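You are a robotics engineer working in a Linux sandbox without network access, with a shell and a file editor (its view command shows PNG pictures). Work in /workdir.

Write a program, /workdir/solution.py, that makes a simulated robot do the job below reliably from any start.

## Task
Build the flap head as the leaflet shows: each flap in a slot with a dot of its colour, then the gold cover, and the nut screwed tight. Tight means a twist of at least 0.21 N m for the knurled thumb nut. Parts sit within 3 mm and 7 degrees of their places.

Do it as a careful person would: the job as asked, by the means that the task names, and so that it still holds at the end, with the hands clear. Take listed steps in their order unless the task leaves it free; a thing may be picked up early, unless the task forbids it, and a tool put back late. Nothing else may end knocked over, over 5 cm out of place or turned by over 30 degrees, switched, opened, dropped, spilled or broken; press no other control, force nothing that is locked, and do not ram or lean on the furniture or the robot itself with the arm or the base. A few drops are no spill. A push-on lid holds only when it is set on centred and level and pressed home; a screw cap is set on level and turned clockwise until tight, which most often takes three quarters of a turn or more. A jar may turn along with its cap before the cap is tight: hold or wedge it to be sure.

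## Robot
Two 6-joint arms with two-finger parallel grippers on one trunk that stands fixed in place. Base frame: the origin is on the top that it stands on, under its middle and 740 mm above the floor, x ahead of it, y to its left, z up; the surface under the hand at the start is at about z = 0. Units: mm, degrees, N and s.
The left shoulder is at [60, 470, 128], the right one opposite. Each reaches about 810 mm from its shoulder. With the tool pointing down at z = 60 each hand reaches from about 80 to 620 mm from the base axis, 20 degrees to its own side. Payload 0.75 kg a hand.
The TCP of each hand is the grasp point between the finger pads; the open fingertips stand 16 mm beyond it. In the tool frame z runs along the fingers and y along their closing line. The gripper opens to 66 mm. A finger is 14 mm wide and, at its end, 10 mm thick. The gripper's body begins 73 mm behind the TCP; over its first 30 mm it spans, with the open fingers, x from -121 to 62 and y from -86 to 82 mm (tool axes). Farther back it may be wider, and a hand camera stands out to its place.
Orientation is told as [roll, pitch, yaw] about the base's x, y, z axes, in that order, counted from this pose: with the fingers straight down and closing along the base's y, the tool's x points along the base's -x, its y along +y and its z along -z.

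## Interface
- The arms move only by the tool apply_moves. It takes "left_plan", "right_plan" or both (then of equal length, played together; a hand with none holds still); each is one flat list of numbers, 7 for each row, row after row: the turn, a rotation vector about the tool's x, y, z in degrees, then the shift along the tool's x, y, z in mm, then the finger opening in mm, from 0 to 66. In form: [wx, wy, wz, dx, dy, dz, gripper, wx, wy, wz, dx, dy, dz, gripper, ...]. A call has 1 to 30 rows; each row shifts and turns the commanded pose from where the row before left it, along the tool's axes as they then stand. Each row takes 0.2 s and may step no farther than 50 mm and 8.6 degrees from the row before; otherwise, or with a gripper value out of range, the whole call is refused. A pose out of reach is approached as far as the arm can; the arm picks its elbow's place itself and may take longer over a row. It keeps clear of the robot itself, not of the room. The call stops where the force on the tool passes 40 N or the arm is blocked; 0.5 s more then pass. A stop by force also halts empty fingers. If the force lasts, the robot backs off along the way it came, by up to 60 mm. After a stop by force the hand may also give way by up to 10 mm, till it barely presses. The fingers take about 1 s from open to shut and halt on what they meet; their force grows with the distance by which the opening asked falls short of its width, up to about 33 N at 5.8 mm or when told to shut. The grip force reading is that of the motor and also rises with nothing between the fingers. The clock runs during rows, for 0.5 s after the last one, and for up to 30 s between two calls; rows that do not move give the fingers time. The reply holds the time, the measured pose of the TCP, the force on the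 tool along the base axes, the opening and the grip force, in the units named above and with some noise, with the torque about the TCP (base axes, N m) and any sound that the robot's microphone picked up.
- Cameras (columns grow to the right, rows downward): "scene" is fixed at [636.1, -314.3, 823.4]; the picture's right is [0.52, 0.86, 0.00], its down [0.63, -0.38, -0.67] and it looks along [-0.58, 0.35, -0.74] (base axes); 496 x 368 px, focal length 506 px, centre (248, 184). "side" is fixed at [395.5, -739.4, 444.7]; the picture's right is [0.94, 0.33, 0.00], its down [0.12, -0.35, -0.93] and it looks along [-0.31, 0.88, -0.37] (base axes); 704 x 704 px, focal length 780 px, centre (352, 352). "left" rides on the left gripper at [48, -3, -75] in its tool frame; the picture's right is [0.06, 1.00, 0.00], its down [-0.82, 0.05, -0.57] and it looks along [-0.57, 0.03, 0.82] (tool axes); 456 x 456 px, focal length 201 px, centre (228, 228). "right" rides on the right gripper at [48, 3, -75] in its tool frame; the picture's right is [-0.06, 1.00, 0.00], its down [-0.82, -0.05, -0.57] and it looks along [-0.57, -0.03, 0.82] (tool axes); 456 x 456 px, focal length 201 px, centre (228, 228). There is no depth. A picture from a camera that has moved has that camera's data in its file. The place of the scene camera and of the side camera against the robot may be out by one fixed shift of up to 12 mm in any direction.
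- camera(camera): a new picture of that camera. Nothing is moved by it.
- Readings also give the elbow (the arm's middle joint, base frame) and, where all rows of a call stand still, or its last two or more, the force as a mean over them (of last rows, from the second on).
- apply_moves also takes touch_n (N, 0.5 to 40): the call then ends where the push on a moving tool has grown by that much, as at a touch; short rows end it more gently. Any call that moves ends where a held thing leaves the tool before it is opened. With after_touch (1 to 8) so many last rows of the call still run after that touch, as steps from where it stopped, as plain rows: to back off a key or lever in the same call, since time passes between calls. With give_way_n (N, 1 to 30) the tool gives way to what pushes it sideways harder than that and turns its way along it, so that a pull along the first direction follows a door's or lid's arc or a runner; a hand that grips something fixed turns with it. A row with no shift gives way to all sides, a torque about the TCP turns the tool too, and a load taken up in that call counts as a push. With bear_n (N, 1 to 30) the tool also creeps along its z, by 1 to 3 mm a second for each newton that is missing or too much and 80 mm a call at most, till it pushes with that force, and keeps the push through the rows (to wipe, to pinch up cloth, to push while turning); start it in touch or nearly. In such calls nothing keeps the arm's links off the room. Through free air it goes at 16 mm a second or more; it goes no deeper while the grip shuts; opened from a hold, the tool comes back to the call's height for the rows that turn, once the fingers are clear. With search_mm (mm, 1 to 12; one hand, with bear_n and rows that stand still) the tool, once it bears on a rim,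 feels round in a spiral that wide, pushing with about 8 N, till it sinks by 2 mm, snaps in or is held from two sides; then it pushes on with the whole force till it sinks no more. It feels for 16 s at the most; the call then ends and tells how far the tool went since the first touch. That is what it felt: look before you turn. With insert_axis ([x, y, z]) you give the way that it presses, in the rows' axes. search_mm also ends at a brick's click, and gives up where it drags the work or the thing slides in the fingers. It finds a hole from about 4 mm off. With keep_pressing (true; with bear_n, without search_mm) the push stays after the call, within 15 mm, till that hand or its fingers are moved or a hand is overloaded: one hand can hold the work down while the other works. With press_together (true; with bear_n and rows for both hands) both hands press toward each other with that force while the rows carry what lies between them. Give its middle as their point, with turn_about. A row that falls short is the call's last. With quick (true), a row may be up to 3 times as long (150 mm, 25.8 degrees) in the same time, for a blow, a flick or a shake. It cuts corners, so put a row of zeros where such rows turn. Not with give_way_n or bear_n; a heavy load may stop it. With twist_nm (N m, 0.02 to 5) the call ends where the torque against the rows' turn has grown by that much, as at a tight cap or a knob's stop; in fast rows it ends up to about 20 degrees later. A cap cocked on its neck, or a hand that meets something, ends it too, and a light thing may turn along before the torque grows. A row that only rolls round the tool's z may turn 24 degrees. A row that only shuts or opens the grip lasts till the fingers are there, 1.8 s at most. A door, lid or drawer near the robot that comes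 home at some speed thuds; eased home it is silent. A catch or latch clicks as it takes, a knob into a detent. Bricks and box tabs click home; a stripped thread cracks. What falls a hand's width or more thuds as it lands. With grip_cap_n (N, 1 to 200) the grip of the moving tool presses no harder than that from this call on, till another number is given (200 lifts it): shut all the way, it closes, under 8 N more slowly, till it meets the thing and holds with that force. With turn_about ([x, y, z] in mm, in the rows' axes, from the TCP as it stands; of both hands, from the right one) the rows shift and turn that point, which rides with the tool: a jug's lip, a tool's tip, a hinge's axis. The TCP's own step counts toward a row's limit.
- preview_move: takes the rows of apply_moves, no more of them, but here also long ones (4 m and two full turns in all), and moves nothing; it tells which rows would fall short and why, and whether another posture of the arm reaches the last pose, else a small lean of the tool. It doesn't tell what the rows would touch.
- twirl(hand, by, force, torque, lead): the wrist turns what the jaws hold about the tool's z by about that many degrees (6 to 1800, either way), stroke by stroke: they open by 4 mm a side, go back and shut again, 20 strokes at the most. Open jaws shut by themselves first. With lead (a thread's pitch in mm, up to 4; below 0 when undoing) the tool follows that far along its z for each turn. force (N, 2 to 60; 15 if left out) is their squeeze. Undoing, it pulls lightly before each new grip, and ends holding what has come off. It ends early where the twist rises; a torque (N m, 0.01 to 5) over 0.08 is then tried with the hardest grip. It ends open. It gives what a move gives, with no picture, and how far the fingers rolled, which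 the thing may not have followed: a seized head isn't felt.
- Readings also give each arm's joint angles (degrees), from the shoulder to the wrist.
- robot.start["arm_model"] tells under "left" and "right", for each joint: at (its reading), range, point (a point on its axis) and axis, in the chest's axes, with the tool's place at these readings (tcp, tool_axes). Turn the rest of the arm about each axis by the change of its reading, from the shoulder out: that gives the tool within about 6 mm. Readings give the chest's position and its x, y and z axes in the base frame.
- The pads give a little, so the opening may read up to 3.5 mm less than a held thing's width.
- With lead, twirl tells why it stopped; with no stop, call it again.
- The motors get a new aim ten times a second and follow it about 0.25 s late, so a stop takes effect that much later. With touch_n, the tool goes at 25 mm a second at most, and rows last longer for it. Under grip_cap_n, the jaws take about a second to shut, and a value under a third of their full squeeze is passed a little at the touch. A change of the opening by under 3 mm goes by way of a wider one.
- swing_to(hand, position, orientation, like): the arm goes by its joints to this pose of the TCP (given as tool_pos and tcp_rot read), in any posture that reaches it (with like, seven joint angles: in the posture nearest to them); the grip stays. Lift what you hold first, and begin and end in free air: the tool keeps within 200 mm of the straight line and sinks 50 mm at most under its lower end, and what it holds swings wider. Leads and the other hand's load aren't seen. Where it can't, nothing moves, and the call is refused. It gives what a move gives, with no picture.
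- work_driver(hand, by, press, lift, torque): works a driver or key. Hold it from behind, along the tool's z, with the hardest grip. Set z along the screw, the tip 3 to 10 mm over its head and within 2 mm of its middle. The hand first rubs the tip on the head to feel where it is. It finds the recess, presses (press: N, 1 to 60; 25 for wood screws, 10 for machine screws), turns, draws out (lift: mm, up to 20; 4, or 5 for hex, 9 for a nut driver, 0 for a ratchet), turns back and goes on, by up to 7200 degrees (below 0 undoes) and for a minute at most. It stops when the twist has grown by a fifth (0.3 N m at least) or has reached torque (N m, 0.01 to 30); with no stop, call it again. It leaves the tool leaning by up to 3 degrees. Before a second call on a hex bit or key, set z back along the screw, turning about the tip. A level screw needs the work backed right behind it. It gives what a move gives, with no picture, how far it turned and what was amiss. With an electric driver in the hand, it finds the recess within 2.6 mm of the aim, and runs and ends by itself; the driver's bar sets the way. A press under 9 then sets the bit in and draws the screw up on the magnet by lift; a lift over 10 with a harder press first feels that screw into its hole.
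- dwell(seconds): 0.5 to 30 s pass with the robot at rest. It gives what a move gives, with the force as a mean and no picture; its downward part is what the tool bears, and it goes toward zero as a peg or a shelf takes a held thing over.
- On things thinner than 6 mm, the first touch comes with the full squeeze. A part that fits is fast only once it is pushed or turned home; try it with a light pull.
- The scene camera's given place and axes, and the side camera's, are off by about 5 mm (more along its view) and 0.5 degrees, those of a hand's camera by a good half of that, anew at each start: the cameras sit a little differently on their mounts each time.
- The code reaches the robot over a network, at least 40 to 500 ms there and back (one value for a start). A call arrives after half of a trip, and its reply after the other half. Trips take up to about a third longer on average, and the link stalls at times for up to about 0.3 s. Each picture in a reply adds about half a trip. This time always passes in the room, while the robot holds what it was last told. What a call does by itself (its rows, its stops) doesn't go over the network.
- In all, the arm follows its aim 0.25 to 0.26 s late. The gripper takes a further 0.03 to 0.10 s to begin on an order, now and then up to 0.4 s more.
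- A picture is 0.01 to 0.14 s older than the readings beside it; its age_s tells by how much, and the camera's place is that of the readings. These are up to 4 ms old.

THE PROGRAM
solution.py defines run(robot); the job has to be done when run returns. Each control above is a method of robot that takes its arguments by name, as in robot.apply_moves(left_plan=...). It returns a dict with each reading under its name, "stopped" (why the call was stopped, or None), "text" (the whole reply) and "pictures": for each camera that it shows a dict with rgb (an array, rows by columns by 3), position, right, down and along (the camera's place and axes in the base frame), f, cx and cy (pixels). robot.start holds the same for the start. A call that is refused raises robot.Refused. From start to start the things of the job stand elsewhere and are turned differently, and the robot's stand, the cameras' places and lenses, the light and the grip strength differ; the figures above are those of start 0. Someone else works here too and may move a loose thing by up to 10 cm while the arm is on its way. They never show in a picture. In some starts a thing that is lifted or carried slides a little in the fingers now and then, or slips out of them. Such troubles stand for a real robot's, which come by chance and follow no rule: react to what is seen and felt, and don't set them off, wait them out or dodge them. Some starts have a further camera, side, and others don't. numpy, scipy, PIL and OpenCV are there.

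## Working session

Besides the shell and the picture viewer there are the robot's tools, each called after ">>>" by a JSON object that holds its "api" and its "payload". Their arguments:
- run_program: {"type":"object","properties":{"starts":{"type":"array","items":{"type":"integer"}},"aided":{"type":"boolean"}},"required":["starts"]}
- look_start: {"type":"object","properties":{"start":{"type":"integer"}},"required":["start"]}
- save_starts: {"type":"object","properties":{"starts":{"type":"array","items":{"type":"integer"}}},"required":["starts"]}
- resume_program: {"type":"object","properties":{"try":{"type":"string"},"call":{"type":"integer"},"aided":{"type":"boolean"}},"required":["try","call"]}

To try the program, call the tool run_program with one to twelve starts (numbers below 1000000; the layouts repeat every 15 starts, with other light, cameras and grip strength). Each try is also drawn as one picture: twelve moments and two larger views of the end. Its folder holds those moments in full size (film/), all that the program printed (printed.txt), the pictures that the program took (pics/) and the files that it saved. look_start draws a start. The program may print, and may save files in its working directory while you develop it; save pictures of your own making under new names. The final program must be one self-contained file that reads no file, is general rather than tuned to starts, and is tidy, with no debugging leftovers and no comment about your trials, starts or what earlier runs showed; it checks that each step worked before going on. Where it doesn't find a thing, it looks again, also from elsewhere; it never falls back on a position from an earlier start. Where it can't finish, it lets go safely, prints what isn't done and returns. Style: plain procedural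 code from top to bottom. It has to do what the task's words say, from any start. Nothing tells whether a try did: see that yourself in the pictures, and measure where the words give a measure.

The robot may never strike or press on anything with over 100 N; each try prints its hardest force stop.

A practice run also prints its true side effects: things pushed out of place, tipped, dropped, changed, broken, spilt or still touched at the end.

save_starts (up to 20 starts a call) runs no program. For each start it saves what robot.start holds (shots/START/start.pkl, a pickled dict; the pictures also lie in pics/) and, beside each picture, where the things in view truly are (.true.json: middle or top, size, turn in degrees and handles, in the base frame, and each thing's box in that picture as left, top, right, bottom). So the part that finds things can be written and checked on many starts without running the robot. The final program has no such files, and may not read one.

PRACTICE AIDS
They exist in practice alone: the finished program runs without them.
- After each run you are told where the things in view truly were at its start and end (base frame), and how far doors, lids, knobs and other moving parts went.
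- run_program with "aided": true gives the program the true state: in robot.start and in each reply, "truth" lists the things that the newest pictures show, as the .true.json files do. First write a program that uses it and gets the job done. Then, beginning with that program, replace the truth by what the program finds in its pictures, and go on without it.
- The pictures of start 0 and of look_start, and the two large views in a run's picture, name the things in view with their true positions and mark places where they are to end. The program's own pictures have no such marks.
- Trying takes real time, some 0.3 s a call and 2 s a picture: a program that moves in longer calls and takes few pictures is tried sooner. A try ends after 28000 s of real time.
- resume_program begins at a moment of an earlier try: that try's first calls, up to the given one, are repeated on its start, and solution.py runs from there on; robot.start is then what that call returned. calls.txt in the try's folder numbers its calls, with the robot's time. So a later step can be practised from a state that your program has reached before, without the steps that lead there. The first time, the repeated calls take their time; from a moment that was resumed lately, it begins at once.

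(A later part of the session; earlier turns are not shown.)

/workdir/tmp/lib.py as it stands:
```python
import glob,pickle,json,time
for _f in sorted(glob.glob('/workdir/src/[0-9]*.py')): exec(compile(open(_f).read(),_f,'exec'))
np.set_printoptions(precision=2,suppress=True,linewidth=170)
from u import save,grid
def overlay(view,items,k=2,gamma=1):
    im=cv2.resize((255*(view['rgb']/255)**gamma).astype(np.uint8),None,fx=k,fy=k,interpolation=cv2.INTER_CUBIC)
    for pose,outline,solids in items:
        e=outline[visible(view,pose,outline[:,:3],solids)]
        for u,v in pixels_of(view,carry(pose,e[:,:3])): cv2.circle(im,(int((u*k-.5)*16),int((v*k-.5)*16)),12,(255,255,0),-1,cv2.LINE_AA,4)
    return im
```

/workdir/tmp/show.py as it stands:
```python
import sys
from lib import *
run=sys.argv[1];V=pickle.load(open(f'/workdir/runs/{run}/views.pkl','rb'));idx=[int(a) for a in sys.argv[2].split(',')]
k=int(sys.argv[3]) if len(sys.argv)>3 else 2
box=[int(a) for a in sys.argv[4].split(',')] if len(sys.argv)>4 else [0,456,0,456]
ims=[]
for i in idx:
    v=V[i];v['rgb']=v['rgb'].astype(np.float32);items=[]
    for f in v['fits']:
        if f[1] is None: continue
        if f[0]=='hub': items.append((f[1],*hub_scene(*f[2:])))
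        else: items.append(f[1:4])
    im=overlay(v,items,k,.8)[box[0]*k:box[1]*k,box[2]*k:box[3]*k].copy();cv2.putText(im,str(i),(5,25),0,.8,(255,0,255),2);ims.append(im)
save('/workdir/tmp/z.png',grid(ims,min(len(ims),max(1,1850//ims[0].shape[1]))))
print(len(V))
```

>>> {"api": "run_program", "payload": {"starts": [24,39,41,43,45,46,47,49,52,53,55,57]}}

```text
start 24: the program ran to its end; ended at 802 s after 469 calls; force stops 2, the hardest at 63 N; side effects: none; picture: runs/026_start24/film.png
truly, at the start (base frame, mm): red abrasive flap middle [91.0, -163.0, 26.0], turned 159.0 degrees; green abrasive flap middle [135.0, -229.0, 26.0], turned 159.0 degrees; blue abrasive flap middle [32.0, -140.0, 26.0], turned 159.0 degrees; red abrasive flap middle [168.0, -143.0, 26.0], turned 159.0 degrees; green abrasive flap middle [108.0, -120.0, 26.0], turned 159.0 degrees; blue abrasive flap middle [75.0, -206.0, 26.0], turned 159.0 degrees; red abrasive flap middle [15.0, -183.0, 26.0], turned 159.0 degrees; green abrasive flap middle [48.0, -97.0, 26.0], turned 159.0 degrees; blue abrasive flap middle [151.0, -186.0, 26.0], turned 159.0 degrees; gold cover disc middle [106.0, 297.0, 5.0], turned 73.0 degrees; knurled thumb nut middle [68.0, 224.0, 8.0], turned 120.0 degrees; new element middle [165.0, -580.0, 15.0], turned 90.0 degrees; cream flap holder middle [92.0, -163.0, 8.0], turned 69.0 degrees; sample clevis pin middle [105.0, 680.0, 38.0], turned 110.0 degrees; black pin block middle [105.0, 680.0, 9.0], turned 86.0 degrees
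truly, at the end (base frame, mm): red abrasive flap middle [83.0, 108.0, 57.0], turned 120.0 degrees; green abrasive flap middle [138.0, 98.0, 57.0], turned 40.0 degrees; blue abrasive flap middle [64.0, 55.0, 57.0], turned -160.0 degrees; red abrasive flap middle [148.0, 70.0, 57.0], turned 0.0 degrees; green abrasive flap middle [64.0, 85.0, 57.0], turned 160.0 degrees; blue abrasive flap middle [138.0, 42.0, 57.0], turned -40.0 degrees; red abrasive flap middle [83.0, 33.0, 57.0], turned -120.0 degrees; green abrasive flap middle [113.0, 27.0, 57.0], turned -80.0 degrees; blue abrasive flap middle [112.0, 113.0, 57.0], turned 80.0 degrees; gold cover disc middle [168.0, 139.0, 14.0], turned -102.0 degrees; knurled thumb nut middle [68.0, 224.0, 8.0], turned 120.0 degrees; new element middle [165.0, -580.0, 15.0], turned 90.0 degrees; cream flap holder middle [91.0, -165.0, 8.0], turned 69.0 degrees; sample clevis pin middle [105.0, 680.0, 38.0], turned 110.0 degrees; black pin block middle [105.0, 680.0, 9.0], turned 86.0 degrees; clear filter bowl middle [135.0, -780.0, 92.0], turned 90.0 degrees
Not done: the cover and the nut

start 39: the program ran to its end; ended at 1057 s after 639 calls; force stops 0; side effects: none; picture: runs/026_start39/film.png
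truly, at the start (base frame, mm): red abrasive flap middle [91.0, -163.0, 26.0], turned 159.0 degrees; green abrasive flap middle [135.0, -229.0, 26.0], turned 159.0 degrees; blue abrasive flap middle [32.0, -140.0, 26.0], turned 159.0 degrees; red abrasive flap middle [168.0, -143.0, 26.0], turned 159.0 degrees; green abrasive flap middle [108.0, -120.0, 26.0], turned 159.0 degrees; blue abrasive flap middle [75.0, -206.0, 26.0], turned 159.0 degrees; red abrasive flap middle [15.0, -183.0, 26.0], turned 159.0 degrees; green abrasive flap middle [48.0, -97.0, 26.0], turned 159.0 degrees; blue abrasive flap middle [151.0, -186.0, 26.0], turned 159.0 degrees; gold cover disc middle [106.0, 297.0, 5.0], turned 73.0 degrees; knurled thumb nut middle [68.0, 224.0, 8.0], turned 120.0 degrees; new element middle [165.0, -580.0, 15.0], turned 90.0 degrees; sample clevis pin middle [105.0, 680.0, 38.0], turned 110.0 degrees; black pin block middle [105.0, 680.0, 9.0], turned 86.0 degrees
truly, at the end (base frame, mm): red abrasive flap middle [83.0, 33.0, 57.0], turned -120.0 degrees; green abrasive flap middle [64.0, 85.0, 58.0], turned 160.0 degrees; blue abrasive flap middle [113.0, 114.0, 58.0], turned 80.0 degrees; red abrasive flap middle [148.0, 70.0, 57.0], turned 0.0 degrees; green abrasive flap middle [138.0, 98.0, 57.0], turned 39.0 degrees; blue abrasive flap middle [138.0, 42.0, 57.0], turned -40.0 degrees; red abrasive flap middle [83.0, 107.0, 57.0], turned 123.0 degrees; green abrasive flap middle [112.0, 27.0, 57.0], turned -80.0 degrees; blue abrasive flap middle [64.0, 55.0, 57.0], turned -160.0 degrees; gold cover disc middle [106.0, 69.0, 81.0], turned 48.0 degrees; knurled thumb nut middle [105.0, 70.0, 93.0], turned 123.0 degrees; new element middle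 [165.0, -580.0, 15.0], turned 90.0 degrees; sample clevis pin middle [105.0, 680.0, 38.0], turned 110.0 degrees; cream flap holder middle [92.0, -161.0, 8.0], turned 69.0 degrees; black pin block middle [105.0, 680.0, 9.0], turned 86.0 degrees; clear filter bowl middle [135.0, -780.0, 92.0], turned 90.0 degrees
The flap head is built and its nut is tight.

start 41: the program ran to its end; ended at 1215 s after 668 calls; force stops 0; side effects: none; picture: runs/026_start41/film.png
truly, at the start (base frame, mm): red abrasive flap middle [73.0, -186.0, 26.0], turned -142.0 degrees; green abrasive flap middle [152.0, -183.0, 26.0], turned -142.0 degrees; blue abrasive flap middle [22.0, -225.0, 26.0], turned -142.0 degrees; red abrasive flap middle [95.0, -110.0, 26.0], turned -142.0 degrees; green abrasive flap middle [45.0, -149.0, 26.0], turned -142.0 degrees; blue abrasive flap middle [101.0, -222.0, 26.0], turned -142.0 degrees; red abrasive flap middle [51.0, -261.0, 26.0], turned -142.0 degrees; green abrasive flap middle [-6.0, -189.0, 26.0], turned -142.0 degrees; blue abrasive flap middle [123.0, -146.0, 26.0], turned -142.0 degrees; gold cover disc middle [301.0, 194.0, 5.0], turned 83.0 degrees; knurled thumb nut middle [112.0, 244.0, 8.0], turned 53.0 degrees; new element middle [215.0, -580.0, 15.0], turned 90.0 degrees; sample clevis pin middle [155.0, 680.0, 38.0], turned 110.0 degrees; black pin block middle [155.0, 680.0, 9.0], turned 86.0 degrees
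truly, at the end (base frame, mm): red abrasive flap middle [133.0, 108.0, 57.0], turned 120.0 degrees; green abrasive flap middle [163.0, 27.0, 57.0], turned -80.0 degrees; blue abrasive flap middle [163.0, 113.0, 57.0], turned 80.0 degrees; red abrasive flap middle [198.0, 70.0, 57.0], turned 0.0 degrees; green abrasive flap middle [114.0, 85.0, 57.0], turned 160.0 degrees; blue abrasive flap middle [188.0, 42.0, 57.0], turned -40.0 degrees; red abrasive flap middle [133.0, 33.0, 57.0], turned -120.0 degrees; green abrasive flap middle [189.0, 98.0, 57.0], turned 40.0 degrees; blue abrasive flap middle [114.0, 55.0, 57.0], turned -160.0 degrees; gold cover disc middle [155.0, 69.0, 81.0], turned 56.0 degrees; knurled thumb nut middle [155.0, 70.0, 93.0], turned 38.0 degrees; sample clevis pin middle [155.0, 680.0, 38.0], turned 110.0 degrees; black pin block middle [155.0, 680.0, 9.0], turned 86.0 degrees; cream flap holder middle [71.0, -182.0, 8.0], turned 127.0 degrees
The flap head is built and its nut is tight.

start 43: the program ran to its end; ended at 1259 s after 696 calls; force stops 0; side effects: none; picture: runs/026_start43/film.png
truly, at the start (base frame, mm): red abrasive flap middle [72.0, -166.0, 26.0], turned 179.0 degrees; green abrasive flap middle [135.0, -214.0, 26.0], turned 179.0 degrees; blue abrasive flap middle [8.0, -165.0, 26.0], turned 179.0 degrees; red abrasive flap middle [137.0, -122.0, 26.0], turned 179.0 degrees; green abrasive flap middle [73.0, -120.0, 26.0], turned 179.0 degrees; blue abrasive flap middle [71.0, -212.0, 26.0], turned 179.0 degrees; red abrasive flap middle [7.0, -211.0, 26.0], turned 179.0 degrees; green abrasive flap middle [9.0, -119.0, 26.0], turned 179.0 degrees; blue abrasive flap middle [136.0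, -168.0, 26.0], turned 179.0 degrees; gold cover disc middle [198.0, 146.0, 5.0], turned 117.0 degrees; knurled thumb nut middle [100.0, 206.0, 8.0], turned 76.0 degrees; sample clevis pin middle [155.0, 630.0, 38.0], turned 110.0 degrees; black pin block middle [155.0, 630.0, 9.0], turned 86.0 degrees
truly, at the end (base frame, mm): red abrasive flap middle [199.0, 20.0, 57.0], turned 0.0 degrees; green abrasive flap middle [188.0, 48.0, 57.0], turned 40.0 degrees; blue abrasive flap middle [114.0, 5.0, 58.0], turned -160.0 degrees; red abrasive flap middle [133.0, -18.0, 57.0], turned -120.0 degrees; green abrasive flap middle [114.0, 35.0, 58.0], turned 160.0 degrees; blue abrasive flap middle [162.0, 63.0, 57.0], turned 80.0 degrees; red abrasive flap middle [133.0, 58.0, 57.0], turned 120.0 degrees; green abrasive flap middle [163.0, -23.0, 57.0], turned -80.0 degrees; blue abrasive flap middle [188.0, -8.0, 57.0], turned -40.0 degrees; gold cover disc middle [156.0, 20.0, 81.0], turned 121.0 degrees; knurled thumb nut middle [155.0, 20.0, 93.0], turned 50.0 degrees; sample clevis pin middle [155.0, 630.0, 38.0], turned 110.0 degrees; new element middle [215.0, -630.0, 15.0], turned 90.0 degrees; black pin block middle [155.0, 630.0, 9.0], turned 86.0 degrees; cream flap holder middle [73.0, -166.0, 8.0], turned 90.0 degrees
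The flap head is built and its nut is tight.

start 45: the program ran to its end; ended at 1247 s after 703 calls; force stops 0; side effects: none; picture: runs/026_start45/film.png
truly, at the start (base frame, mm): red abrasive flap middle [70.0, -176.0, 26.0], turned -175.0 degrees; green abrasive flap middle [137.0, -217.0, 26.0], turned -175.0 degrees; blue abrasive flap middle [6.0, -181.0, 26.0], turned -175.0 degrees; red abrasive flap middle [130.0, -125.0, 26.0], turned -175.0 degrees; green abrasive flap middle [66.0, -130.0, 26.0], turned -175.0 degrees; blue abrasive flap middle [73.0, -222.0, 26.0], turned -175.0 degrees; red abrasive flap middle [10.0, -227.0, 26.0], turned -175.0 degrees; green abrasive flap middle [2.0, -135.0, 26.0], turned -175.0 degrees; blue abrasive flap middle [134.0, -171.0, 26.0], turned -175.0 degrees; gold cover disc middle [174.0, 181.0, 5.0], turned 63.0 degrees; knurled thumb nut middle [56.0, 106.0, 8.0], turned 79.0 degrees; sample clevis pin middle [155.0, 630.0, 38.0], turned 110.0 degrees; black pin block middle [155.0, 630.0, 9.0], turned 86.0 degrees; cream flap holder middle [70.0, -176.0, 8.0], turned 95.0 degrees
truly, at the end (base frame, mm): red abrasive flap middle [133.0, 57.0, 57.0], turned 120.0 degrees; green abrasive flap middle [188.0, 48.0, 57.0], turned 40.0 degrees; blue abrasive flap middle [114.0, 5.0, 57.0], turned -160.0 degrees; red abrasive flap middle [133.0, -18.0, 57.0], turned -120.0 degrees; green abrasive flap middle [114.0, 35.0, 57.0], turned 160.0 degrees; blue abrasive flap middle [163.0, 63.0, 58.0], turned 80.0 degrees; red abrasive flap middle [198.0, 20.0, 57.0], turned 0.0 degrees; green abrasive flap middle [162.0, -23.0, 57.0], turned -80.0 degrees; blue abrasive flap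 middle [188.0, -8.0, 57.0], turned -40.0 degrees; gold cover disc middle [156.0, 20.0, 81.0], turned 27.0 degrees; knurled thumb nut middle [155.0, 20.0, 93.0], turned 49.0 degrees; new element middle [215.0, -630.0, 15.0], turned 90.0 degrees; sample clevis pin middle [155.0, 630.0, 38.0], turned 110.0 degrees; black pin block middle [155.0, 630.0, 9.0], turned 86.0 degrees; cream flap holder middle [70.0, -177.0, 8.0], turned 94.0 degrees
The flap head is built and its nut is tight.

start 46: the program ran to its end; ended at 1028 s after 626 calls; force stops 0; side effects: none; picture: runs/026_start46/film.png
truly, at the start (base frame, mm): red abrasive flap middle [91.0, -159.0, 26.0], turned -167.0 degrees; green abrasive flap middle [164.0, -189.0, 26.0], turned -167.0 degrees; blue abrasive flap middle [29.0, -173.0, 26.0], turned -167.0 degrees; red abrasive flap middle [143.0, -99.0, 26.0], turned -167.0 degrees; green abrasive flap middle [81.0, -114.0, 26.0], turned -167.0 degrees; blue abrasive flap middle [102.0, -204.0, 26.0], turned -167.0 degrees; red abrasive flap middle [40.0, -218.0, 26.0], turned -167.0 degrees; green abrasive flap middle [19.0, -129.0, 26.0], turned -167.0 degrees; blue abrasive flap middle [154.0, -144.0, 26.0], turned -167.0 degrees; gold cover disc middle [232.0, 252.0, 5.0], turned 121.0 degrees; knurled thumb nut middle [43.0, 215.0, 8.0], turned 117.0 degrees; new element middle [215.0, -580.0, 15.0], turned 90.0 degrees; sample clevis pin middle [155.0, 680.0, 38.0], turned 110.0 degrees; black pin block middle [155.0, 680.0, 9.0], turned 86.0 degrees; clear filter bowl middle [185.0, -780.0, 92.0], turned 90.0 degrees
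truly, at the end (base frame, mm): red abrasive flap middle [133.0, 108.0, 58.0], turned 120.0 degrees; green abrasive flap middle [188.0, 98.0, 57.0], turned 40.0 degrees; blue abrasive flap middle [163.0, 113.0, 57.0], turned 80.0 degrees; red abrasive flap middle [133.0, 32.0, 57.0], turned -120.0 degrees; green abrasive flap middle [114.0, 85.0, 57.0], turned 160.0 degrees; blue abrasive flap middle [188.0, 42.0, 57.0], turned -40.0 degrees; red abrasive flap middle [198.0, 70.0, 57.0], turned 0.0 degrees; green abrasive flap middle [163.0, 27.0, 57.0], turned -80.0 degrees; blue abrasive flap middle [114.0, 55.0, 57.0], turned -160.0 degrees; gold cover disc middle [155.0, 70.0, 81.0], turned 97.0 degrees; knurled thumb nut middle [155.0, 70.0, 93.0], turned 120.0 degrees; new element middle [215.0, -580.0, 15.0], turned 90.0 degrees; sample clevis pin middle [155.0, 680.0, 38.0], turned 110.0 degrees; cream flap holder middle [92.0, -161.0, 8.0], turned 104.0 degrees; black pin block middle [155.0, 680.0, 9.0], turned 86.0 degrees; clear filter bowl middle [185.0, -780.0, 92.0], turned 90.0 degrees
The flap head is built and its nut is tight.

start 47: the program ran to its end; ended at 1027 s after 614 calls; force stops 0; side effects: none; picture: runs/026_start47/film.png
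truly, at the start (base frame, mm): red abrasive flap middle [63.0, -186.0, 26.0], turned -169.0 degrees; green abrasive flap middle [135.0, -219.0, 26.0], turned -169.0 degrees; blue abrasive flap middle [0.0, -198.0, 26.0], turned -169.0 degrees; red abrasive flap middle [118.0, -129.0, 26.0], turned -169.0 degrees; green abrasive flap middle [55.0, -141.0, 26.0], turned -169.0 degrees; blue abrasive flap middle [72.0, -231.0, 26.0], turned -169.0 degrees; red abrasive flap middle [9.0, -243.0, 26.0], turned -169.0 degrees; green abrasive flap middle [-8.0, -153.0, 26.0], turned -169.0 degrees; blue abrasive flap middle [126.0, -174.0, 26.0], turned -169.0 degrees; gold cover disc middle [261.0, 134.0, 5.0], turned 55.0 degrees; knurled thumb nut middle [136.0, 215.0, 8.0], turned 60.0 degrees; sample clevis pin middle [155.0, 630.0, 38.0], turned 110.0 degrees; black pin block middle [155.0, 630.0, 9.0], turned 86.0 degrees; new element middle [215.0, -630.0, 15.0], turned 90.0 degrees
truly, at the end (base frame, mm): red abrasive flap middle [198.0, 20.0, 57.0], turned 0.0 degrees; green abrasive flap middle [114.0, 35.0, 57.0], turned 160.0 degrees; blue abrasive flap middle [163.0, 63.0, 57.0], turned 80.0 degrees; red abrasive flap middle [133.0, 57.0, 57.0], turned 120.0 degrees; green abrasive flap middle [188.0, 48.0, 57.0], turned 40.0 degrees; blue abrasive flap middle [114.0, 5.0, 57.0], turned -160.0 degrees; red abrasive flap middle [133.0, -18.0, 57.0], turned -120.0 degrees; green abrasive flap middle [162.0, -23.0, 57.0], turned -80.0 degrees; blue abrasive flap middle [188.0, -8.0, 57.0], turned -40.0 degrees; gold cover disc middle [155.0, 19.0, 81.0], turned 68.0 degrees; knurled thumb nut middle [155.0, 20.0, 93.0], turned 40.0 degrees; sample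 clevis pin middle [155.0, 630.0, 38.0], turned 110.0 degrees; new element middle [215.0, -630.0, 15.0], turned 90.0 degrees; black pin block middle [155.0, 630.0, 9.0], turned 86.0 degrees; cream flap holder middle [64.0, -187.0, 8.0], turned 101.0 degrees
The flap head is built and its nut is tight.

start 49: the program ran to its end; ended at 1124 s after 677 calls; force stops 0; side effects: none; picture: runs/026_start49/film.png
truly, at the start (base frame, mm): red abrasive flap middle [101.0, -148.0, 26.0], turned -176.0 degrees; green abrasive flap middle [168.0, -190.0, 26.0], turned -176.0 degrees; blue abrasive flap middle [37.0, -152.0, 26.0], turned -176.0 degrees; red abrasive flap middle [162.0, -98.0, 26.0], turned -176.0 degrees; green abrasive flap middle [98.0, -102.0, 26.0], turned -176.0 degrees; blue abrasive flap middle [104.0, -194.0, 26.0], turned -176.0 degrees; red abrasive flap middle [40.0, -198.0, 26.0], turned -176.0 degrees; green abrasive flap middle [34.0, -106.0, 26.0], turned -176.0 degrees; blue abrasive flap middle [165.0, -144.0, 26.0], turned -176.0 degrees; gold cover disc middle [138.0, 202.0, 5.0], turned 96.0 degrees; knurled thumb nut middle [21.0, 212.0, 8.0], turned 109.0 degrees; new element middle [165.0, -580.0, 15.0], turned 90.0 degrees; sample clevis pin middle [105.0, 680.0, 38.0], turned 110.0 degrees; black pin block middle [105.0, 680.0, 9.0], turned 86.0 degrees; clear filter bowl middle [135.0, -780.0, 92.0], turned 90.0 degrees
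truly, at the end (base frame, mm): red abrasive flap middle [83.0, 108.0, 58.0], turned 120.0 degrees; green abrasive flap middle [139.0, 98.0, 57.0], turned 40.0 degrees; blue abrasive flap middle [113.0, 113.0, 58.0], turned 80.0 degrees; red abrasive flap middle [83.0, 33.0, 57.0], turned -120.0 degrees; green abrasive flap middle [64.0, 85.0, 57.0], turned 160.0 degrees; blue abrasive flap middle [64.0, 55.0, 57.0], turned -160.0 degrees; red abrasive flap middle [148.0, 70.0, 57.0], turned 0.0 degrees; green abrasive flap middle [113.0, 27.0, 57.0], turned -80.0 degrees; blue abrasive flap middle [138.0, 42.0, 57.0], turned -40.0 degrees; gold cover disc middle [106.0, 70.0, 81.0], turned 82.0 degrees; knurled thumb nut middle [105.0, 70.0, 93.0], turned 98.0 degrees; new element middle [165.0, -580.0, 15.0], turned 90.0 degrees; black pin block middle [105.0, 680.0, 9.0], turned 86.0 degrees; cream flap holder middle [101.0, -147.0, 8.0], turned 93.0 degrees; clear filter bowl middle [135.0, -780.0, 92.0], turned 90.0 degrees
The flap head is built and its nut is tight.

start 52: the program ran to its end; ended at 1043 s after 642 calls; force stops 0; side effects: none; picture: runs/026_start52/film.png
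truly, at the start (base frame, mm): red abrasive flap middle [210.0, 151.0, 26.0], turned 15.0 degrees; green abrasive flap middle [137.0, 179.0, 26.0], turned 15.0 degrees; blue abrasive flap middle [272.0, 167.0, 26.0], turned 15.0 degrees; red abrasive flap middle [160.0, 90.0, 26.0], turned 15.0 degrees; green abrasive flap middle [222.0, 107.0, 26.0], turned 15.0 degrees; blue abrasive flap middle [199.0, 196.0, 26.0], turned 15.0 degrees; red abrasive flap middle [261.0, 212.0, 26.0], turned 15.0 degrees; green abrasive flap middle [284.0, 123.0, 26.0], turned 15.0 degrees; blue abrasive flap middle [149.0, 135.0, 26.0], turned 15.0 degrees; gold cover disc middle [3.0, -255.0, 5.0], turned -103.0 degrees; knurled thumb nut middle [146.0, -251.0, 8.0], turned -79.0 degrees; cream flap holder middle [210.0, 151.0, 8.0], turned -75.0 degrees; leaflet middle [488.0, -29.0, 133.0], turned -100.0 degrees; sample clevis pin middle [145.0, -680.0, 38.0], turned -70.0 degrees; black pin block middle [145.0, -680.0, 9.0], turned -94.0 degrees
truly, at the end (base frame, mm): red abrasive flap middle [167.0, -107.0, 57.0], turned -60.0 degrees; green abrasive flap middle [112.0, -98.0, 57.0], turned -140.0 degrees; blue abrasive flap middle [186.0, -55.0, 57.0], turned 20.0 degrees; red abrasive flap middle [102.0, -70.0, 57.0], turned -180.0 degrees; green abrasive flap middle [138.0, -27.0, 57.0], turned 100.0 degrees; blue abrasive flap middle [112.0, -42.0, 57.0], turned 140.0 degrees; red abrasive flap middle [167.0, -33.0, 57.0], turned 60.0 degrees; green abrasive flap middle [186.0, -85.0, 58.0], turned -20.0 degrees; blue abrasive flap middle [137.0, -113.0, 58.0], turned -100.0 degrees; gold cover disc middle [145.0, -69.0, 81.0], turned -139.0 degrees; knurled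 thumb nut middle [145.0, -70.0, 93.0], turned -84.0 degrees; cream flap holder middle [210.0, 152.0, 8.0], turned -75.0 degrees; sample clevis pin middle [145.0, -680.0, 38.0], turned -70.0 degrees; black pin block middle [145.0, -680.0, 9.0], turned -94.0 degrees; clear filter bowl middle [115.0, 780.0, 92.0], turned -90.0 degrees; leaflet middle [464.0, 780.0, 133.0], turned -90.0 degrees
The flap head is built and its nut is tight.

start 53: the program ran to its end; ended at 1021 s after 614 calls; force stops 0; side effects: none; picture: runs/026_start53/film.png
truly, at the start (base frame, mm): red abrasive flap middle [143.0, -193.0, 26.0], turned -147.0 degrees; green abrasive flap middle [221.0, -197.0, 26.0], turned -147.0 degrees; blue abrasive flap middle [89.0, -227.0, 26.0], turned -147.0 degrees; red abrasive flap middle [172.0, -119.0, 26.0], turned -147.0 degrees; green abrasive flap middle [118.0, -154.0, 26.0], turned -147.0 degrees; blue abrasive flap middle [168.0, -231.0, 26.0], turned -147.0 degrees; red abrasive flap middle [114.0, -266.0, 26.0], turned -147.0 degrees; green abrasive flap middle [64.0, -188.0, 26.0], turned -147.0 degrees; blue abrasive flap middle [197.0, -158.0, 26.0], turned -147.0 degrees; gold cover disc middle [251.0, 266.0, 5.0], turned 117.0 degrees; knurled thumb nut middle [122.0, 298.0, 8.0], turned 52.0 degrees; cream flap holder middle [143.0, -193.0, 8.0], turned 123.0 degrees; new element middle [215.0, -580.0, 15.0], turned 90.0 degrees; sample clevis pin middle [155.0, 680.0, 38.0], turned 110.0 degrees; black pin block middle [155.0, 680.0, 9.0], turned 86.0 degrees
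truly, at the end (base frame, mm): red abrasive flap middle [133.0, 32.0, 57.0], turned -120.0 degrees; green abrasive flap middle [188.0, 98.0, 57.0], turned 40.0 degrees; blue abrasive flap middle [188.0, 42.0, 57.0], turned -40.0 degrees; red abrasive flap middle [198.0, 70.0, 57.0], turned 0.0 degrees; green abrasive flap middle [114.0, 85.0, 57.0], turned 160.0 degrees; blue abrasive flap middle [163.0, 113.0, 57.0], turned 80.0 degrees; red abrasive flap middle [133.0, 108.0, 57.0], turned 120.0 degrees; green abrasive flap middle [163.0, 27.0, 58.0], turned -80.0 degrees; blue abrasive flap middle [114.0, 55.0, 57.0], turned -160.0 degrees; gold cover disc middle [156.0, 70.0, 81.0], turned 88.0 degrees; knurled thumb nut middle [155.0, 70.0, 93.0], turned 31.0 degrees; new element middle [215.0, -580.0, 15.0], turned 90.0 degrees; cream flap holder middle [143.0, -192.0, 8.0], turned 122.0 degrees; sample clevis pin middle [155.0, 680.0, 38.0], turned 110.0 degrees; black pin block middle [155.0, 680.0, 9.0], turned 86.0 degrees; clear filter bowl middle [185.0, -780.0, 92.0], turned 90.0 degrees
The flap head is built and its nut is tight.

start 55: the program ran to its end; ended at 1169 s after 636 calls; force stops 0; side effects: none; picture: runs/026_start55/film.png
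truly, at the start (base frame, mm): red abrasive flap middle [76.0, -174.0, 26.0], turned -164.0 degrees; green abrasive flap middle [150.0, -201.0, 26.0], turned -164.0 degrees; blue abrasive flap middle [15.0, -192.0, 26.0], turned -164.0 degrees; red abrasive flap middle [125.0, -113.0, 26.0], turned -164.0 degrees; green abrasive flap middle [64.0, -130.0, 26.0], turned -164.0 degrees; blue abrasive flap middle [89.0, -218.0, 26.0], turned -164.0 degrees; red abrasive flap middle [27.0, -236.0, 26.0], turned -164.0 degrees; green abrasive flap middle [2.0, -147.0, 26.0], turned -164.0 degrees; blue abrasive flap middle [138.0, -157.0, 26.0], turned -164.0 degrees; gold cover disc middle [82.0, 301.0, 5.0], turned 118.0 degrees; knurled thumb nut middle [41.0, 171.0, 8.0], turned 96.0 degrees; new element middle [165.0, -580.0, 15.0], turned 90.0 degrees; sample clevis pin middle [105.0, 680.0, 38.0], turned 110.0 degrees
truly, at the end (base frame, mm): red abrasive flap middle [83.0, 108.0, 57.0], turned 120.0 degrees; green abrasive flap middle [138.0, 98.0, 57.0], turned 40.0 degrees; blue abrasive flap middle [112.0, 113.0, 57.0], turned 80.0 degrees; red abrasive flap middle [83.0, 32.0, 57.0], turned -120.0 degrees; green abrasive flap middle [64.0, 85.0, 58.0], turned 160.0 degrees; blue abrasive flap middle [64.0, 55.0, 57.0], turned -160.0 degrees; red abrasive flap middle [148.0, 70.0, 57.0], turned 0.0 degrees; green abrasive flap middle [112.0, 27.0, 57.0], turned -80.0 degrees; blue abrasive flap middle [139.0, 42.0, 57.0], turned -40.0 degrees; gold cover disc middle [106.0, 70.0, 81.0], turned 91.0 degrees; knurled thumb nut middle [105.0, 70.0, 93.0], turned 46.0 degrees; new element middle [165.0, -580.0, 15.0], turned 90.0 degrees; sample clevis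 pin middle [105.0, 680.0, 38.0], turned 110.0 degrees; cream flap holder middle [76.0, -173.0, 8.0], turned 106.0 degrees; black pin block middle [105.0, 680.0, 9.0], turned 86.0 degrees; clear filter bowl middle [135.0, -780.0, 92.0], turned 90.0 degrees
The flap head is built and its nut is tight.

start 57: the program ran to its end; ended at 1256 s after 678 calls; force stops 0; side effects: none; picture: runs/026_start57/film.png
truly, at the start (base frame, mm): red abrasive flap middle [152.0, -162.0, 26.0], turned -167.0 degrees; green abrasive flap middle [225.0, -192.0, 26.0], turned -167.0 degrees; blue abrasive flap middle [90.0, -177.0, 26.0], turned -167.0 degrees; red abrasive flap middle [204.0, -102.0, 26.0], turned -167.0 degrees; green abrasive flap middle [142.0, -117.0, 26.0], turned -167.0 degrees; blue abrasive flap middle [163.0, -207.0, 26.0], turned -167.0 degrees; red abrasive flap middle [101.0, -221.0, 26.0], turned -167.0 degrees; green abrasive flap middle [79.0, -132.0, 26.0], turned -167.0 degrees; blue abrasive flap middle [215.0, -147.0, 26.0], turned -167.0 degrees; gold cover disc middle [238.0, 241.0, 5.0], turned 113.0 degrees; knurled thumb nut middle [123.0, 239.0, 8.0], turned 85.0 degrees; sample clevis pin middle [155.0, 630.0, 38.0], turned 110.0 degrees; black pin block middle [155.0, 630.0, 9.0], turned 86.0 degrees; cream flap holder middle [152.0, -162.0, 8.0], turned 103.0 degrees; new element middle [215.0, -630.0, 15.0], turned 90.0 degrees
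truly, at the end (base frame, mm): red abrasive flap middle [133.0, 57.0, 57.0], turned 120.0 degrees; green abrasive flap middle [188.0, 48.0, 57.0], turned 40.0 degrees; blue abrasive flap middle [188.0, -8.0, 57.0], turned -40.0 degrees; red abrasive flap middle [198.0, 20.0, 57.0], turned 0.0 degrees; green abrasive flap middle [163.0, -23.0, 57.0], turned -80.0 degrees; blue abrasive flap middle [163.0, 64.0, 58.0], turned 80.0 degrees; red abrasive flap middle [133.0, -18.0, 58.0], turned -120.0 degrees; green abrasive flap middle [114.0, 35.0, 57.0], turned 160.0 degrees; blue abrasive flap middle [114.0, 5.0, 57.0], turned -160.0 degrees; gold cover disc middle [155.0, 19.0, 81.0], turned 87.0 degrees; knurled thumb nut middle [155.0, 20.0, 93.0], turned 65.0 degrees; sample clevis pin middle [155.0, 630.0, 38.0], turned 110.0 degrees; new element middle [215.0, -630.0, 15.0], turned 90.0 degrees; black pin block middle [155.0, 630.0, 9.0], turned 86.0 degrees; cream flap holder middle [153.0, -162.0, 8.0], turned 103.0 degrees
The flap head is built and its nut is tight.
```

```bash
cd /workdir; python tmp/r.py 026 400 | grep -v -E "^   S[0-9] c=[0-9.]+: v+ L (H[0-9.]* )+ok( -)*$" | cut -c1-260; grep -A200 "FETCH cover" runs/026_start24/log.txt | cut -c1-200 | head -50
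```

```text
== 026_start24 grip 26.3 plain 8
   S8 c=0.02: slid#77[-0.27,-1.47,-0.15,0.84,-0.06,-3.16] v L H ok - - -
   Fcover c=0.0: p0.03#84 -
   Fcover c=0.0: slid#90[0.01,-2.23,-0.01,0.36,0.03,-5.07] [the held thing left the tool]
   Fcover c=0.41: p0.58#92 p0.54#93
   Fcover c=0.41: p0.56#95 p0.58#96 [the force on the tool passed] p0.51#97
   Fcover c=0.41: p0.55#99 p0.56#100 [the force on the tool passed] p0.56#101 HELDFAIL gap0.0
   Fcover c=0.41: p0.53#103
== 026_start39 grip 33.1 plain 9
   S2 c=0.05: vvvvv L rim[-0.15,0.62,-3.33] vvvv L H H H ok
   Fnut c=0.01: v L TIGHT0.08 ok ok ok
== 026_start41 grip 33.2 plain 10
   S5 c=0.03: vvvvv L rim[-3.55,2.06,1.93] vvvvv L H ok
   Fnut c=0.01: vvv L TIGHT0.09 ok ok ok
== 026_start43 grip 33.2 plain 9
   S1 c=0.02: vvvvv L rim[1.09,1.05,-0.87] v L rim[0.51,1.14,-0.31] vvvvv L H ok
   Fcover c=0.02: vv L rim[0.27,-0.11,-2.39] vvvv L rim[0.63,-0.45,-1.67] vvvv L slid#93[-0.02,4.65,-0.01,0.05,0.03,-1.26] rim[0.98,-2.57,-0.8] vvvv L H ok
   Fnut c=0.0: vv L rim[-0.16,0.09,-1.2] vv L rim[-0.18,-0.13,-0.68] vvv L slid#104[-0.12,6.89,-0.01,-1.3,0.07,-0.06] rim[-0.46,0.4,-1.21] vvvvv L slid#105[-0.16,4.25,-0.02,-0.36,0.07,-0.66] rim[0.19,0.36,-0.41] vvvvv L [it sank and bears again,or ] L |OFF CEN
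== 026_start45 grip 28.7 plain 9
   S0 c=0.02: vv L rim[-0.56,1.29,-0.61] vv L H ok
   S8 c=0.02: slid#78[-0.13,-2.7,0.16,1.08,-0.14,-4.49] vv L H ok - -
   Fcover c=0.01: [the held thing left the tool] HELDFAIL gap0.0
   Fnut c=0.03: vvvv L rim[-0.03,0.25,-0.5] vvvv L rim[-0.25,0.19,-0.73] vv L rim[-0.61,0.02,-0.46] vvvv L rim[-0.07,-0.24,-1.8] vvvv L [it sank and bears again,or ] L |OFF CENTRE TIGHT0.07 |OFF CENTRE ok ok ok
== 026_start46 grip 33.3 plain 6
   S0 c=0.08: slid#12[-0.18,-3.59,-0.28,1.02,0.13,-4.51] slid#13[0.27,-1.96,0.01,1.12,0.11,-3.08] vvvv L H6.88 H4.17 H ok
   S3 c=0.07: slid#20[0.49,-4.99,-0.25,1.93,0.35,-6.15] vv L rim[-1.18,-0.2,-0.09] vv L H H ok
   S7 c=0.27: slid#54[-0.15,-1.28,0.18,1.21,-0.22,-6.41] v L H ok
   S5 c=0.04: vvvvv L rim[0.55,0.05,-1.6] vvv L H4.38 H ok
   Fnut c=0.0: v L ok ok sits#101[0.55,0.03,0.27,-0.37]True
== 026_start47 grip 32.9 plain 7
   S6 c=0.03: p0.45#26 vvv L H ok
   S4 c=0.02: slid#47[-0.06,-1.61,-0.11,0.33,0.03,-3.01] vvvv L H ok
   S7 c=0.1: p0.29#51 vvv L H ok
   S2 c=0.04: slid#63[-0.12,-3.55,-0.28,1.03,0.13,-3.83] slid#64[-0.14,-1.84,-0.08,0.74,-0.04,-3.4] vvvvv L H3.78 H H ok
   Fcover c=0.01: vvv L rim[0.48,-0.17,2.69] v L rim[0.3,1.07,0.48] vvv L H ok
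== 026_start49 grip 32.8 plain 7
   S0 c=0.06: vvvvv L rim[-0.07,0.6,-2.43] vvvv L H ok
   Fnut c=0.0: p0.01#92 -
   Fnut c=0.0: vv L rim[-0.17,-0.72,-1.15] vv L ok ok sits#104[0.54,0.19,0.14,-0.23]True
== 026_start52 grip 33.5 plain 7
   S0 c=0.07: vvvv L rim[0.32,-0.83,3.27] vv L H H ok
   S6 c=0.02: vvv L rim[0.45,-0.33,-3.09] vv L H H H ok
== 026_start53 grip 33.2 plain 9
   S1 c=0.07: vvvvv L H3.72 H sits#39[0.55,0.24,-0.12,0.24]True
   Fnut c=0.0: vvv L |OFF CENTRE ok ok ok
== 026_start55 grip 33.1 plain 9
   S1 c=0.06: vvvvv L rim[1.23,1.05,-1.78] vvvvv L H ok
   S4 c=0.05: slid#46[-0.11,-5.69,0.12,2.21,-0.22,-8.0] vvvv L H5.95 H3.98 H3.66 ok
   Fcover c=0.0: [the held thing left the tool] HELDFAIL gap0.3 -
   Fnut c=0.06: vv L ok ok sits#106[0.46,-0.03,0.09,-0.76]True
== 026_start57 grip 32.9 plain 10
   S4 c=0.02: vvvvv L rim[-1.13,0.43,-0.73] vvvvv L rim[-0.83,0.28,-0.87] vvvv L rim[-0.93,0.36,-0.71] vvvvv L rim[0.96,-0.79,-0.07] vvvvv L L H ok
   Fnut c=0.0: vvvvv L |OFF CENTRE TIGHT0.05 ok ok ok
FETCH cover [113.1  293.87   5.11] cost 0.0
      [view 84 t=666]   pick 0.03 [ 0.28  0.28  0.    7.72 -5.34  0.65]
      [view 85 t=675]seek cover left []
      [view 86 t=680]seek cover left [('upright', 1.0, array([178.49, 353.35,   3.3 ]))]
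FETCH cover [178.49 353.35   3.3 ] cost 0.0
      [view 87 t=686]   pick 0.92 [-0.32 -0.7  -0.   -1.94  0.77  1.38]
      [view 88 t=690]   pick 0.92 [ 0.41 -0.16  0.01 -0.36 -0.04  0.21]
      [view 89 t=694]   pick 0.77 [-0.31  0.28 -0.   -0.49  0.41  0.25]
   gap 52.5 33.5 [-0.08 -0.69 -0.06 -0.45  0.06 -0.35]
      [view 90 t=700]   held [ 0.01 -2.23 -0.01  0.36  0.03 -5.07] 52.3
   fix aim after: stopped in row 9 (left hand): the held thing left the tool; the commanded pose is now the measured one
      [view 91 t=713]seek cover left [('upright', 0.75, array([173.02, 133.77,  10.68]))]
FETCH cover [173.02 133.77  10.68] cost 0.41
      [view 92 t=719]   pick 0.58 [-0.03  0.21  0.01 -2.62  0.47  4.05]
      [view 93 t=723]   pick 0.54 [-0.02 -0.28  0.   -0.79  0.17 -3.59]
      [view 94 t=732]seek cover left [('upright', 0.72, array([173.03, 134.22,  10.38]))]
FETCH cover [173.03 134.22  10.38] cost 0.41
      [view 95 t=738]   pick 0.56 [-0.01  0.08  0.01 -2.92  0.36  1.01]
      [view 96 t=742]   pick 0.58 [-0.06 -0.23  0.01 -0.33  0.04 -0.28]
   fix aim after: stopped in row 4 (left hand): the force on the tool passed its limit at 63 N (the readings are from after the stop); the commanded pose is now the measured one
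      [view 97 t=749]   pick 0.51 [-0.21  0.39 -0.01  0.07  0.21  0.63]
      [view 98 t=757]seek cover left [('upright', 0.7, array([173.07, 133.98,  10.1 ]))]
FETCH cover [173.07 133.98  10.1 ] cost 0.41
      [view 99 t=763]   pick 0.55 [-0.2   0.28  0.01 -3.25  0.38  2.14]
      [view 100 t=768]   pick 0.56 [ 0.3  -0.53  0.    0.21  0.17 -2.08]
   fix aim after: stopped in row 4 (left hand): the force on the tool passed its limit at 60 N (the readings are from after the stop); the commanded pose is now the measured one
      [view 101 t=774]   pick 0.56 [-0.27  0.32  0.   -0.27 -0.    1.72]
   gap 0.0 26.3 [  0.01   0.25   0.57  -1.25  -0.46 -25.03]
   held None 0.0
      [view 102 t=787]seek cover left [('upright', 0.7, array([173.11, 134.12,   9.87]))]
FETCH cover [173.11 134.12   9.87] cost 0.41
      [view 103 t=793]   pick 0.53 [ 0.18  0.17  0.   -2.99  0.47  1.31]
```

```bash
cd /workdir/tmp; python show.py 026_start24 90,91,92,93,96,97 1; ls ../runs/026_start24/film
```

```text
104
00_0s.png
01_35s.png
02_61s.png
03_96s.png
04_139s.png
05_198s.png
06_248s.png
07_349s.png
08_490s.png
09_642s.png
10_716s.png
11_802s.png
```

View /workdir/tmp/z.png

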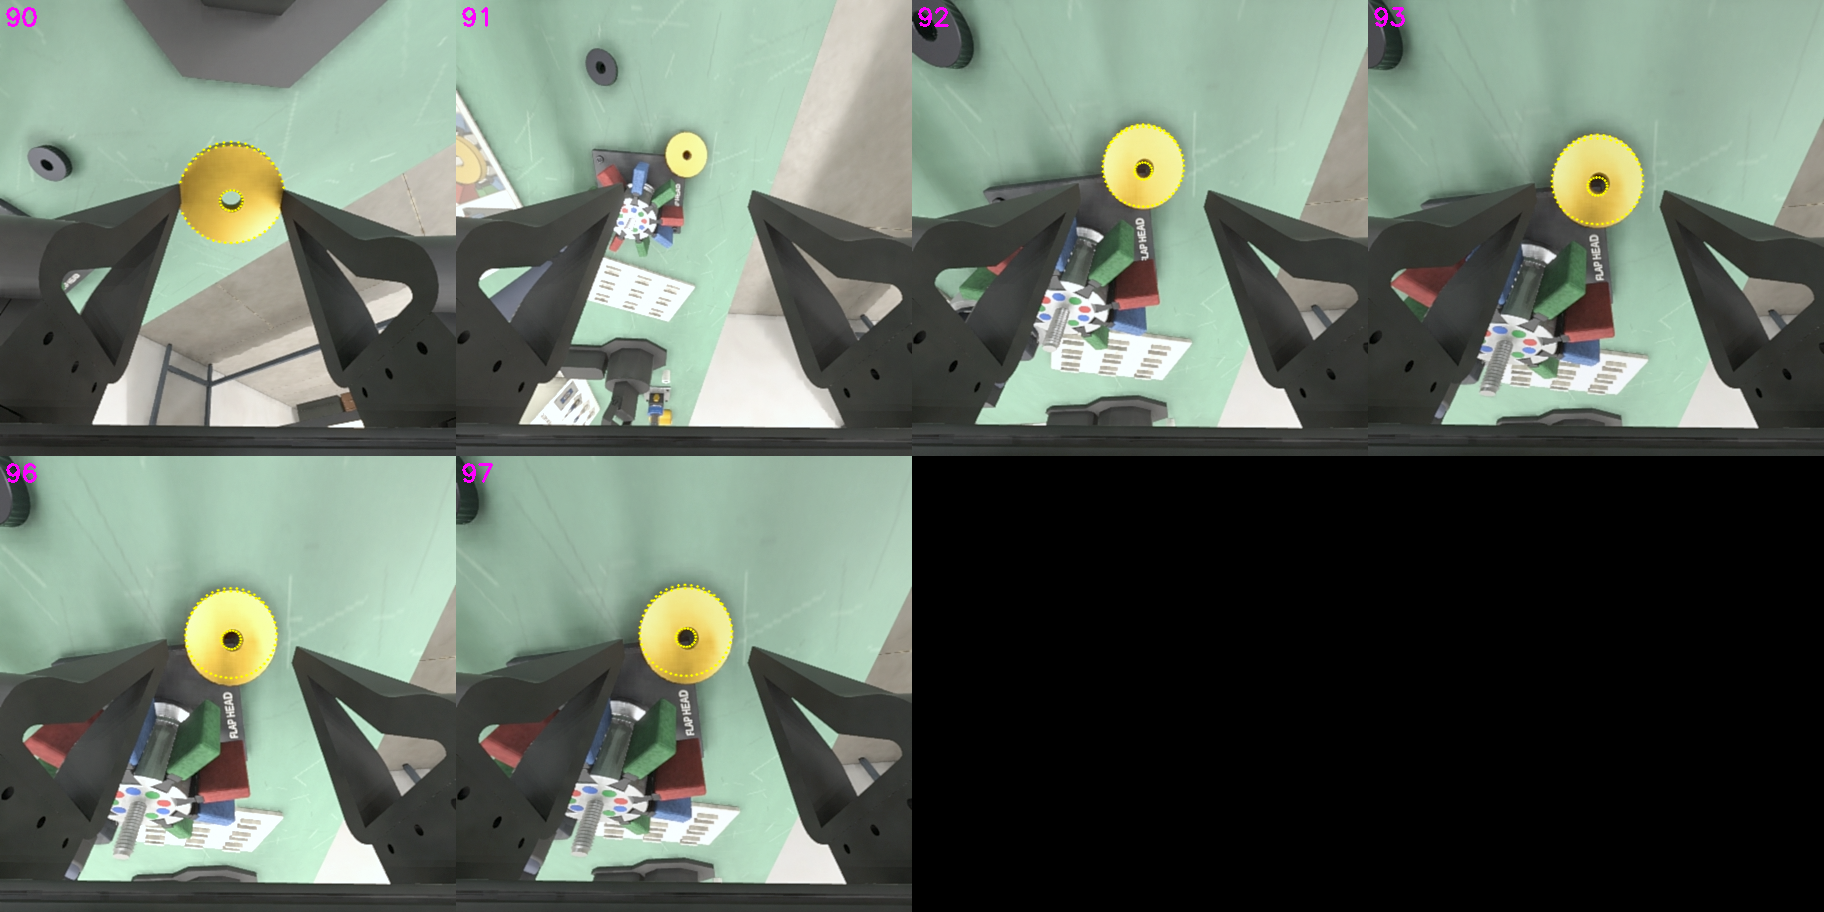

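```bash
cd /workdir/tmp; grep -A60 "FETCH nut" ../runs/026_start45/log.txt | grep view | cut -c1-140; grep "sits" ../runs/026_start45/log.txt | tail -4 | cut -c1-120; python show.py 026_start45 96,102,103,104,108,109 3 120,320,128,328
```

```text
      [view 96 t=720]   pick 0.93 [ 0.03  0.31  0.   -4.62 -4.24 -1.89]
      [view 97 t=723]   pick 0.99 [-0.01 -0.04 -0.01 -0.52 -0.08 -0.58]
      [view 98 t=727]   pick 0.99 [-0.19 -0.09 -0.   -0.07 -0.16  0.36]
      [view 99 t=732]   held [ 0.02  0.06  0.01  0.89 -0.04 -0.09] 30.9
      [view 100 t=736]   hub 0.94 [-0.21  0.19  0.02 -0.46 -0.41  0.11] [ 0.01  0.32 -0.01 -0.05  0.06 -0.17]
      [view 101 t=743]   hub 0.86 [-0.01  0.08 -0.03  0.82  0.64 -0.11] [ 0.    1.4   0.01 -0.42 -0.05  0.41]
      [view 102 t=761]   hub 0.87 [ 0.01  0.01  0.01  0.02  0.06 -0.45] [ 0.04 -0.46  0.    0.11 -0.01 -0.08]
      [view 103 t=779]   hub 0.85 [ 0.07 -0.02 -0.01 -0.41 -0.03  0.2 ] [ 0.13  1.67 -0.02 -0.24  0.04 -0.15]
      [view 104 t=791]   hub 0.85 [-0.11  0.09 -0.02  0.21  0.07 -0.16] [ 0.24  2.6  -0.02 -0.25  0.03 -0.6 ]
      [view 105 t=809]   hub 0.8 [-0.03  0.1   0.01 -0.21  0.03  0.56] [-0.11  0.75 -0.02  0.09  0.06 -0.56]
      [view 94 t=706]   sits 0.87 [0.19 0.34 0.31] [-0. -0.  0.] True
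      [view 106 t=1236]   sits 0.87 [-0.6   0.22 -0.52] [-0. -0.  0.] True
      [view 107 t=1241]   sits 0.66 [-0.46  0.22 -0.74] [ 0. -0. -0.] True
      [view 108 t=1243]   sits 0.62 [ 0.5   0.16 -0.88] [ 0.  0. -0.] TrueTraceback (most recent call last):
  File "/workdir/tmp/show.py", line 8, in <module>
    v=V[i];v['rgb']=v['rgb'].astype(np.float32);items=[]
      ~^^^
IndexError: list index out of range
```

View /workdir/tmp/z.png

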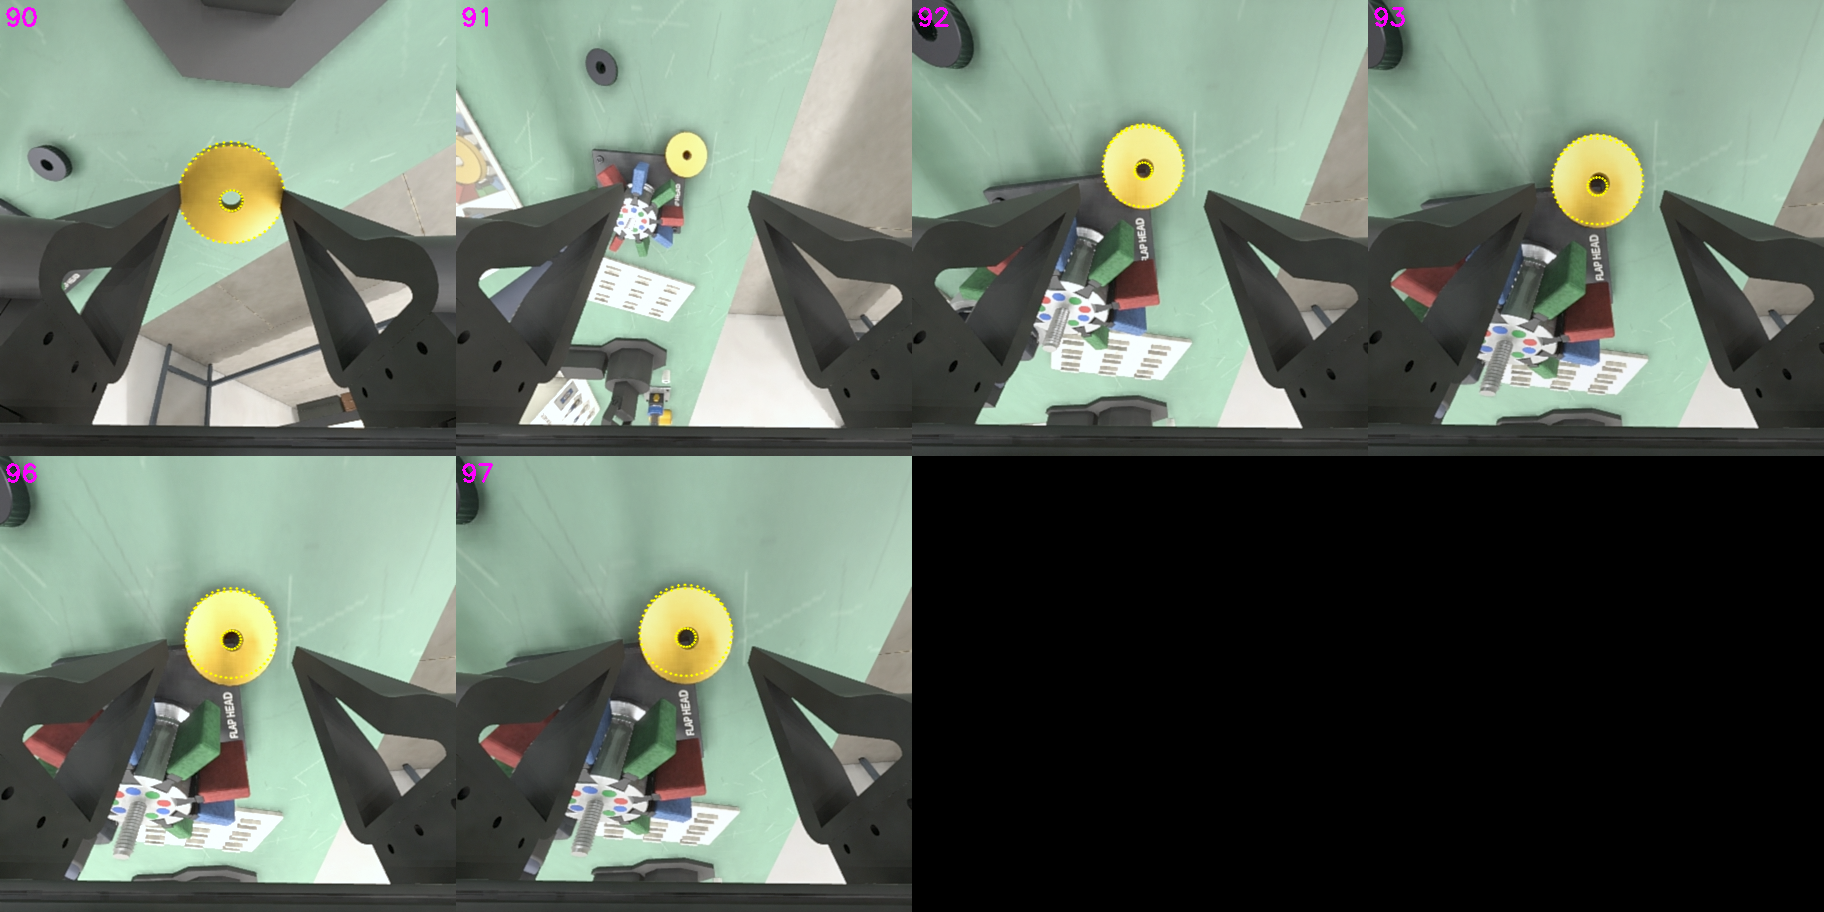

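```bash
cd /workdir/tmp; python show.py 026_start45 94,100,101,102 3 150,370,128,328
```

```text
109
```

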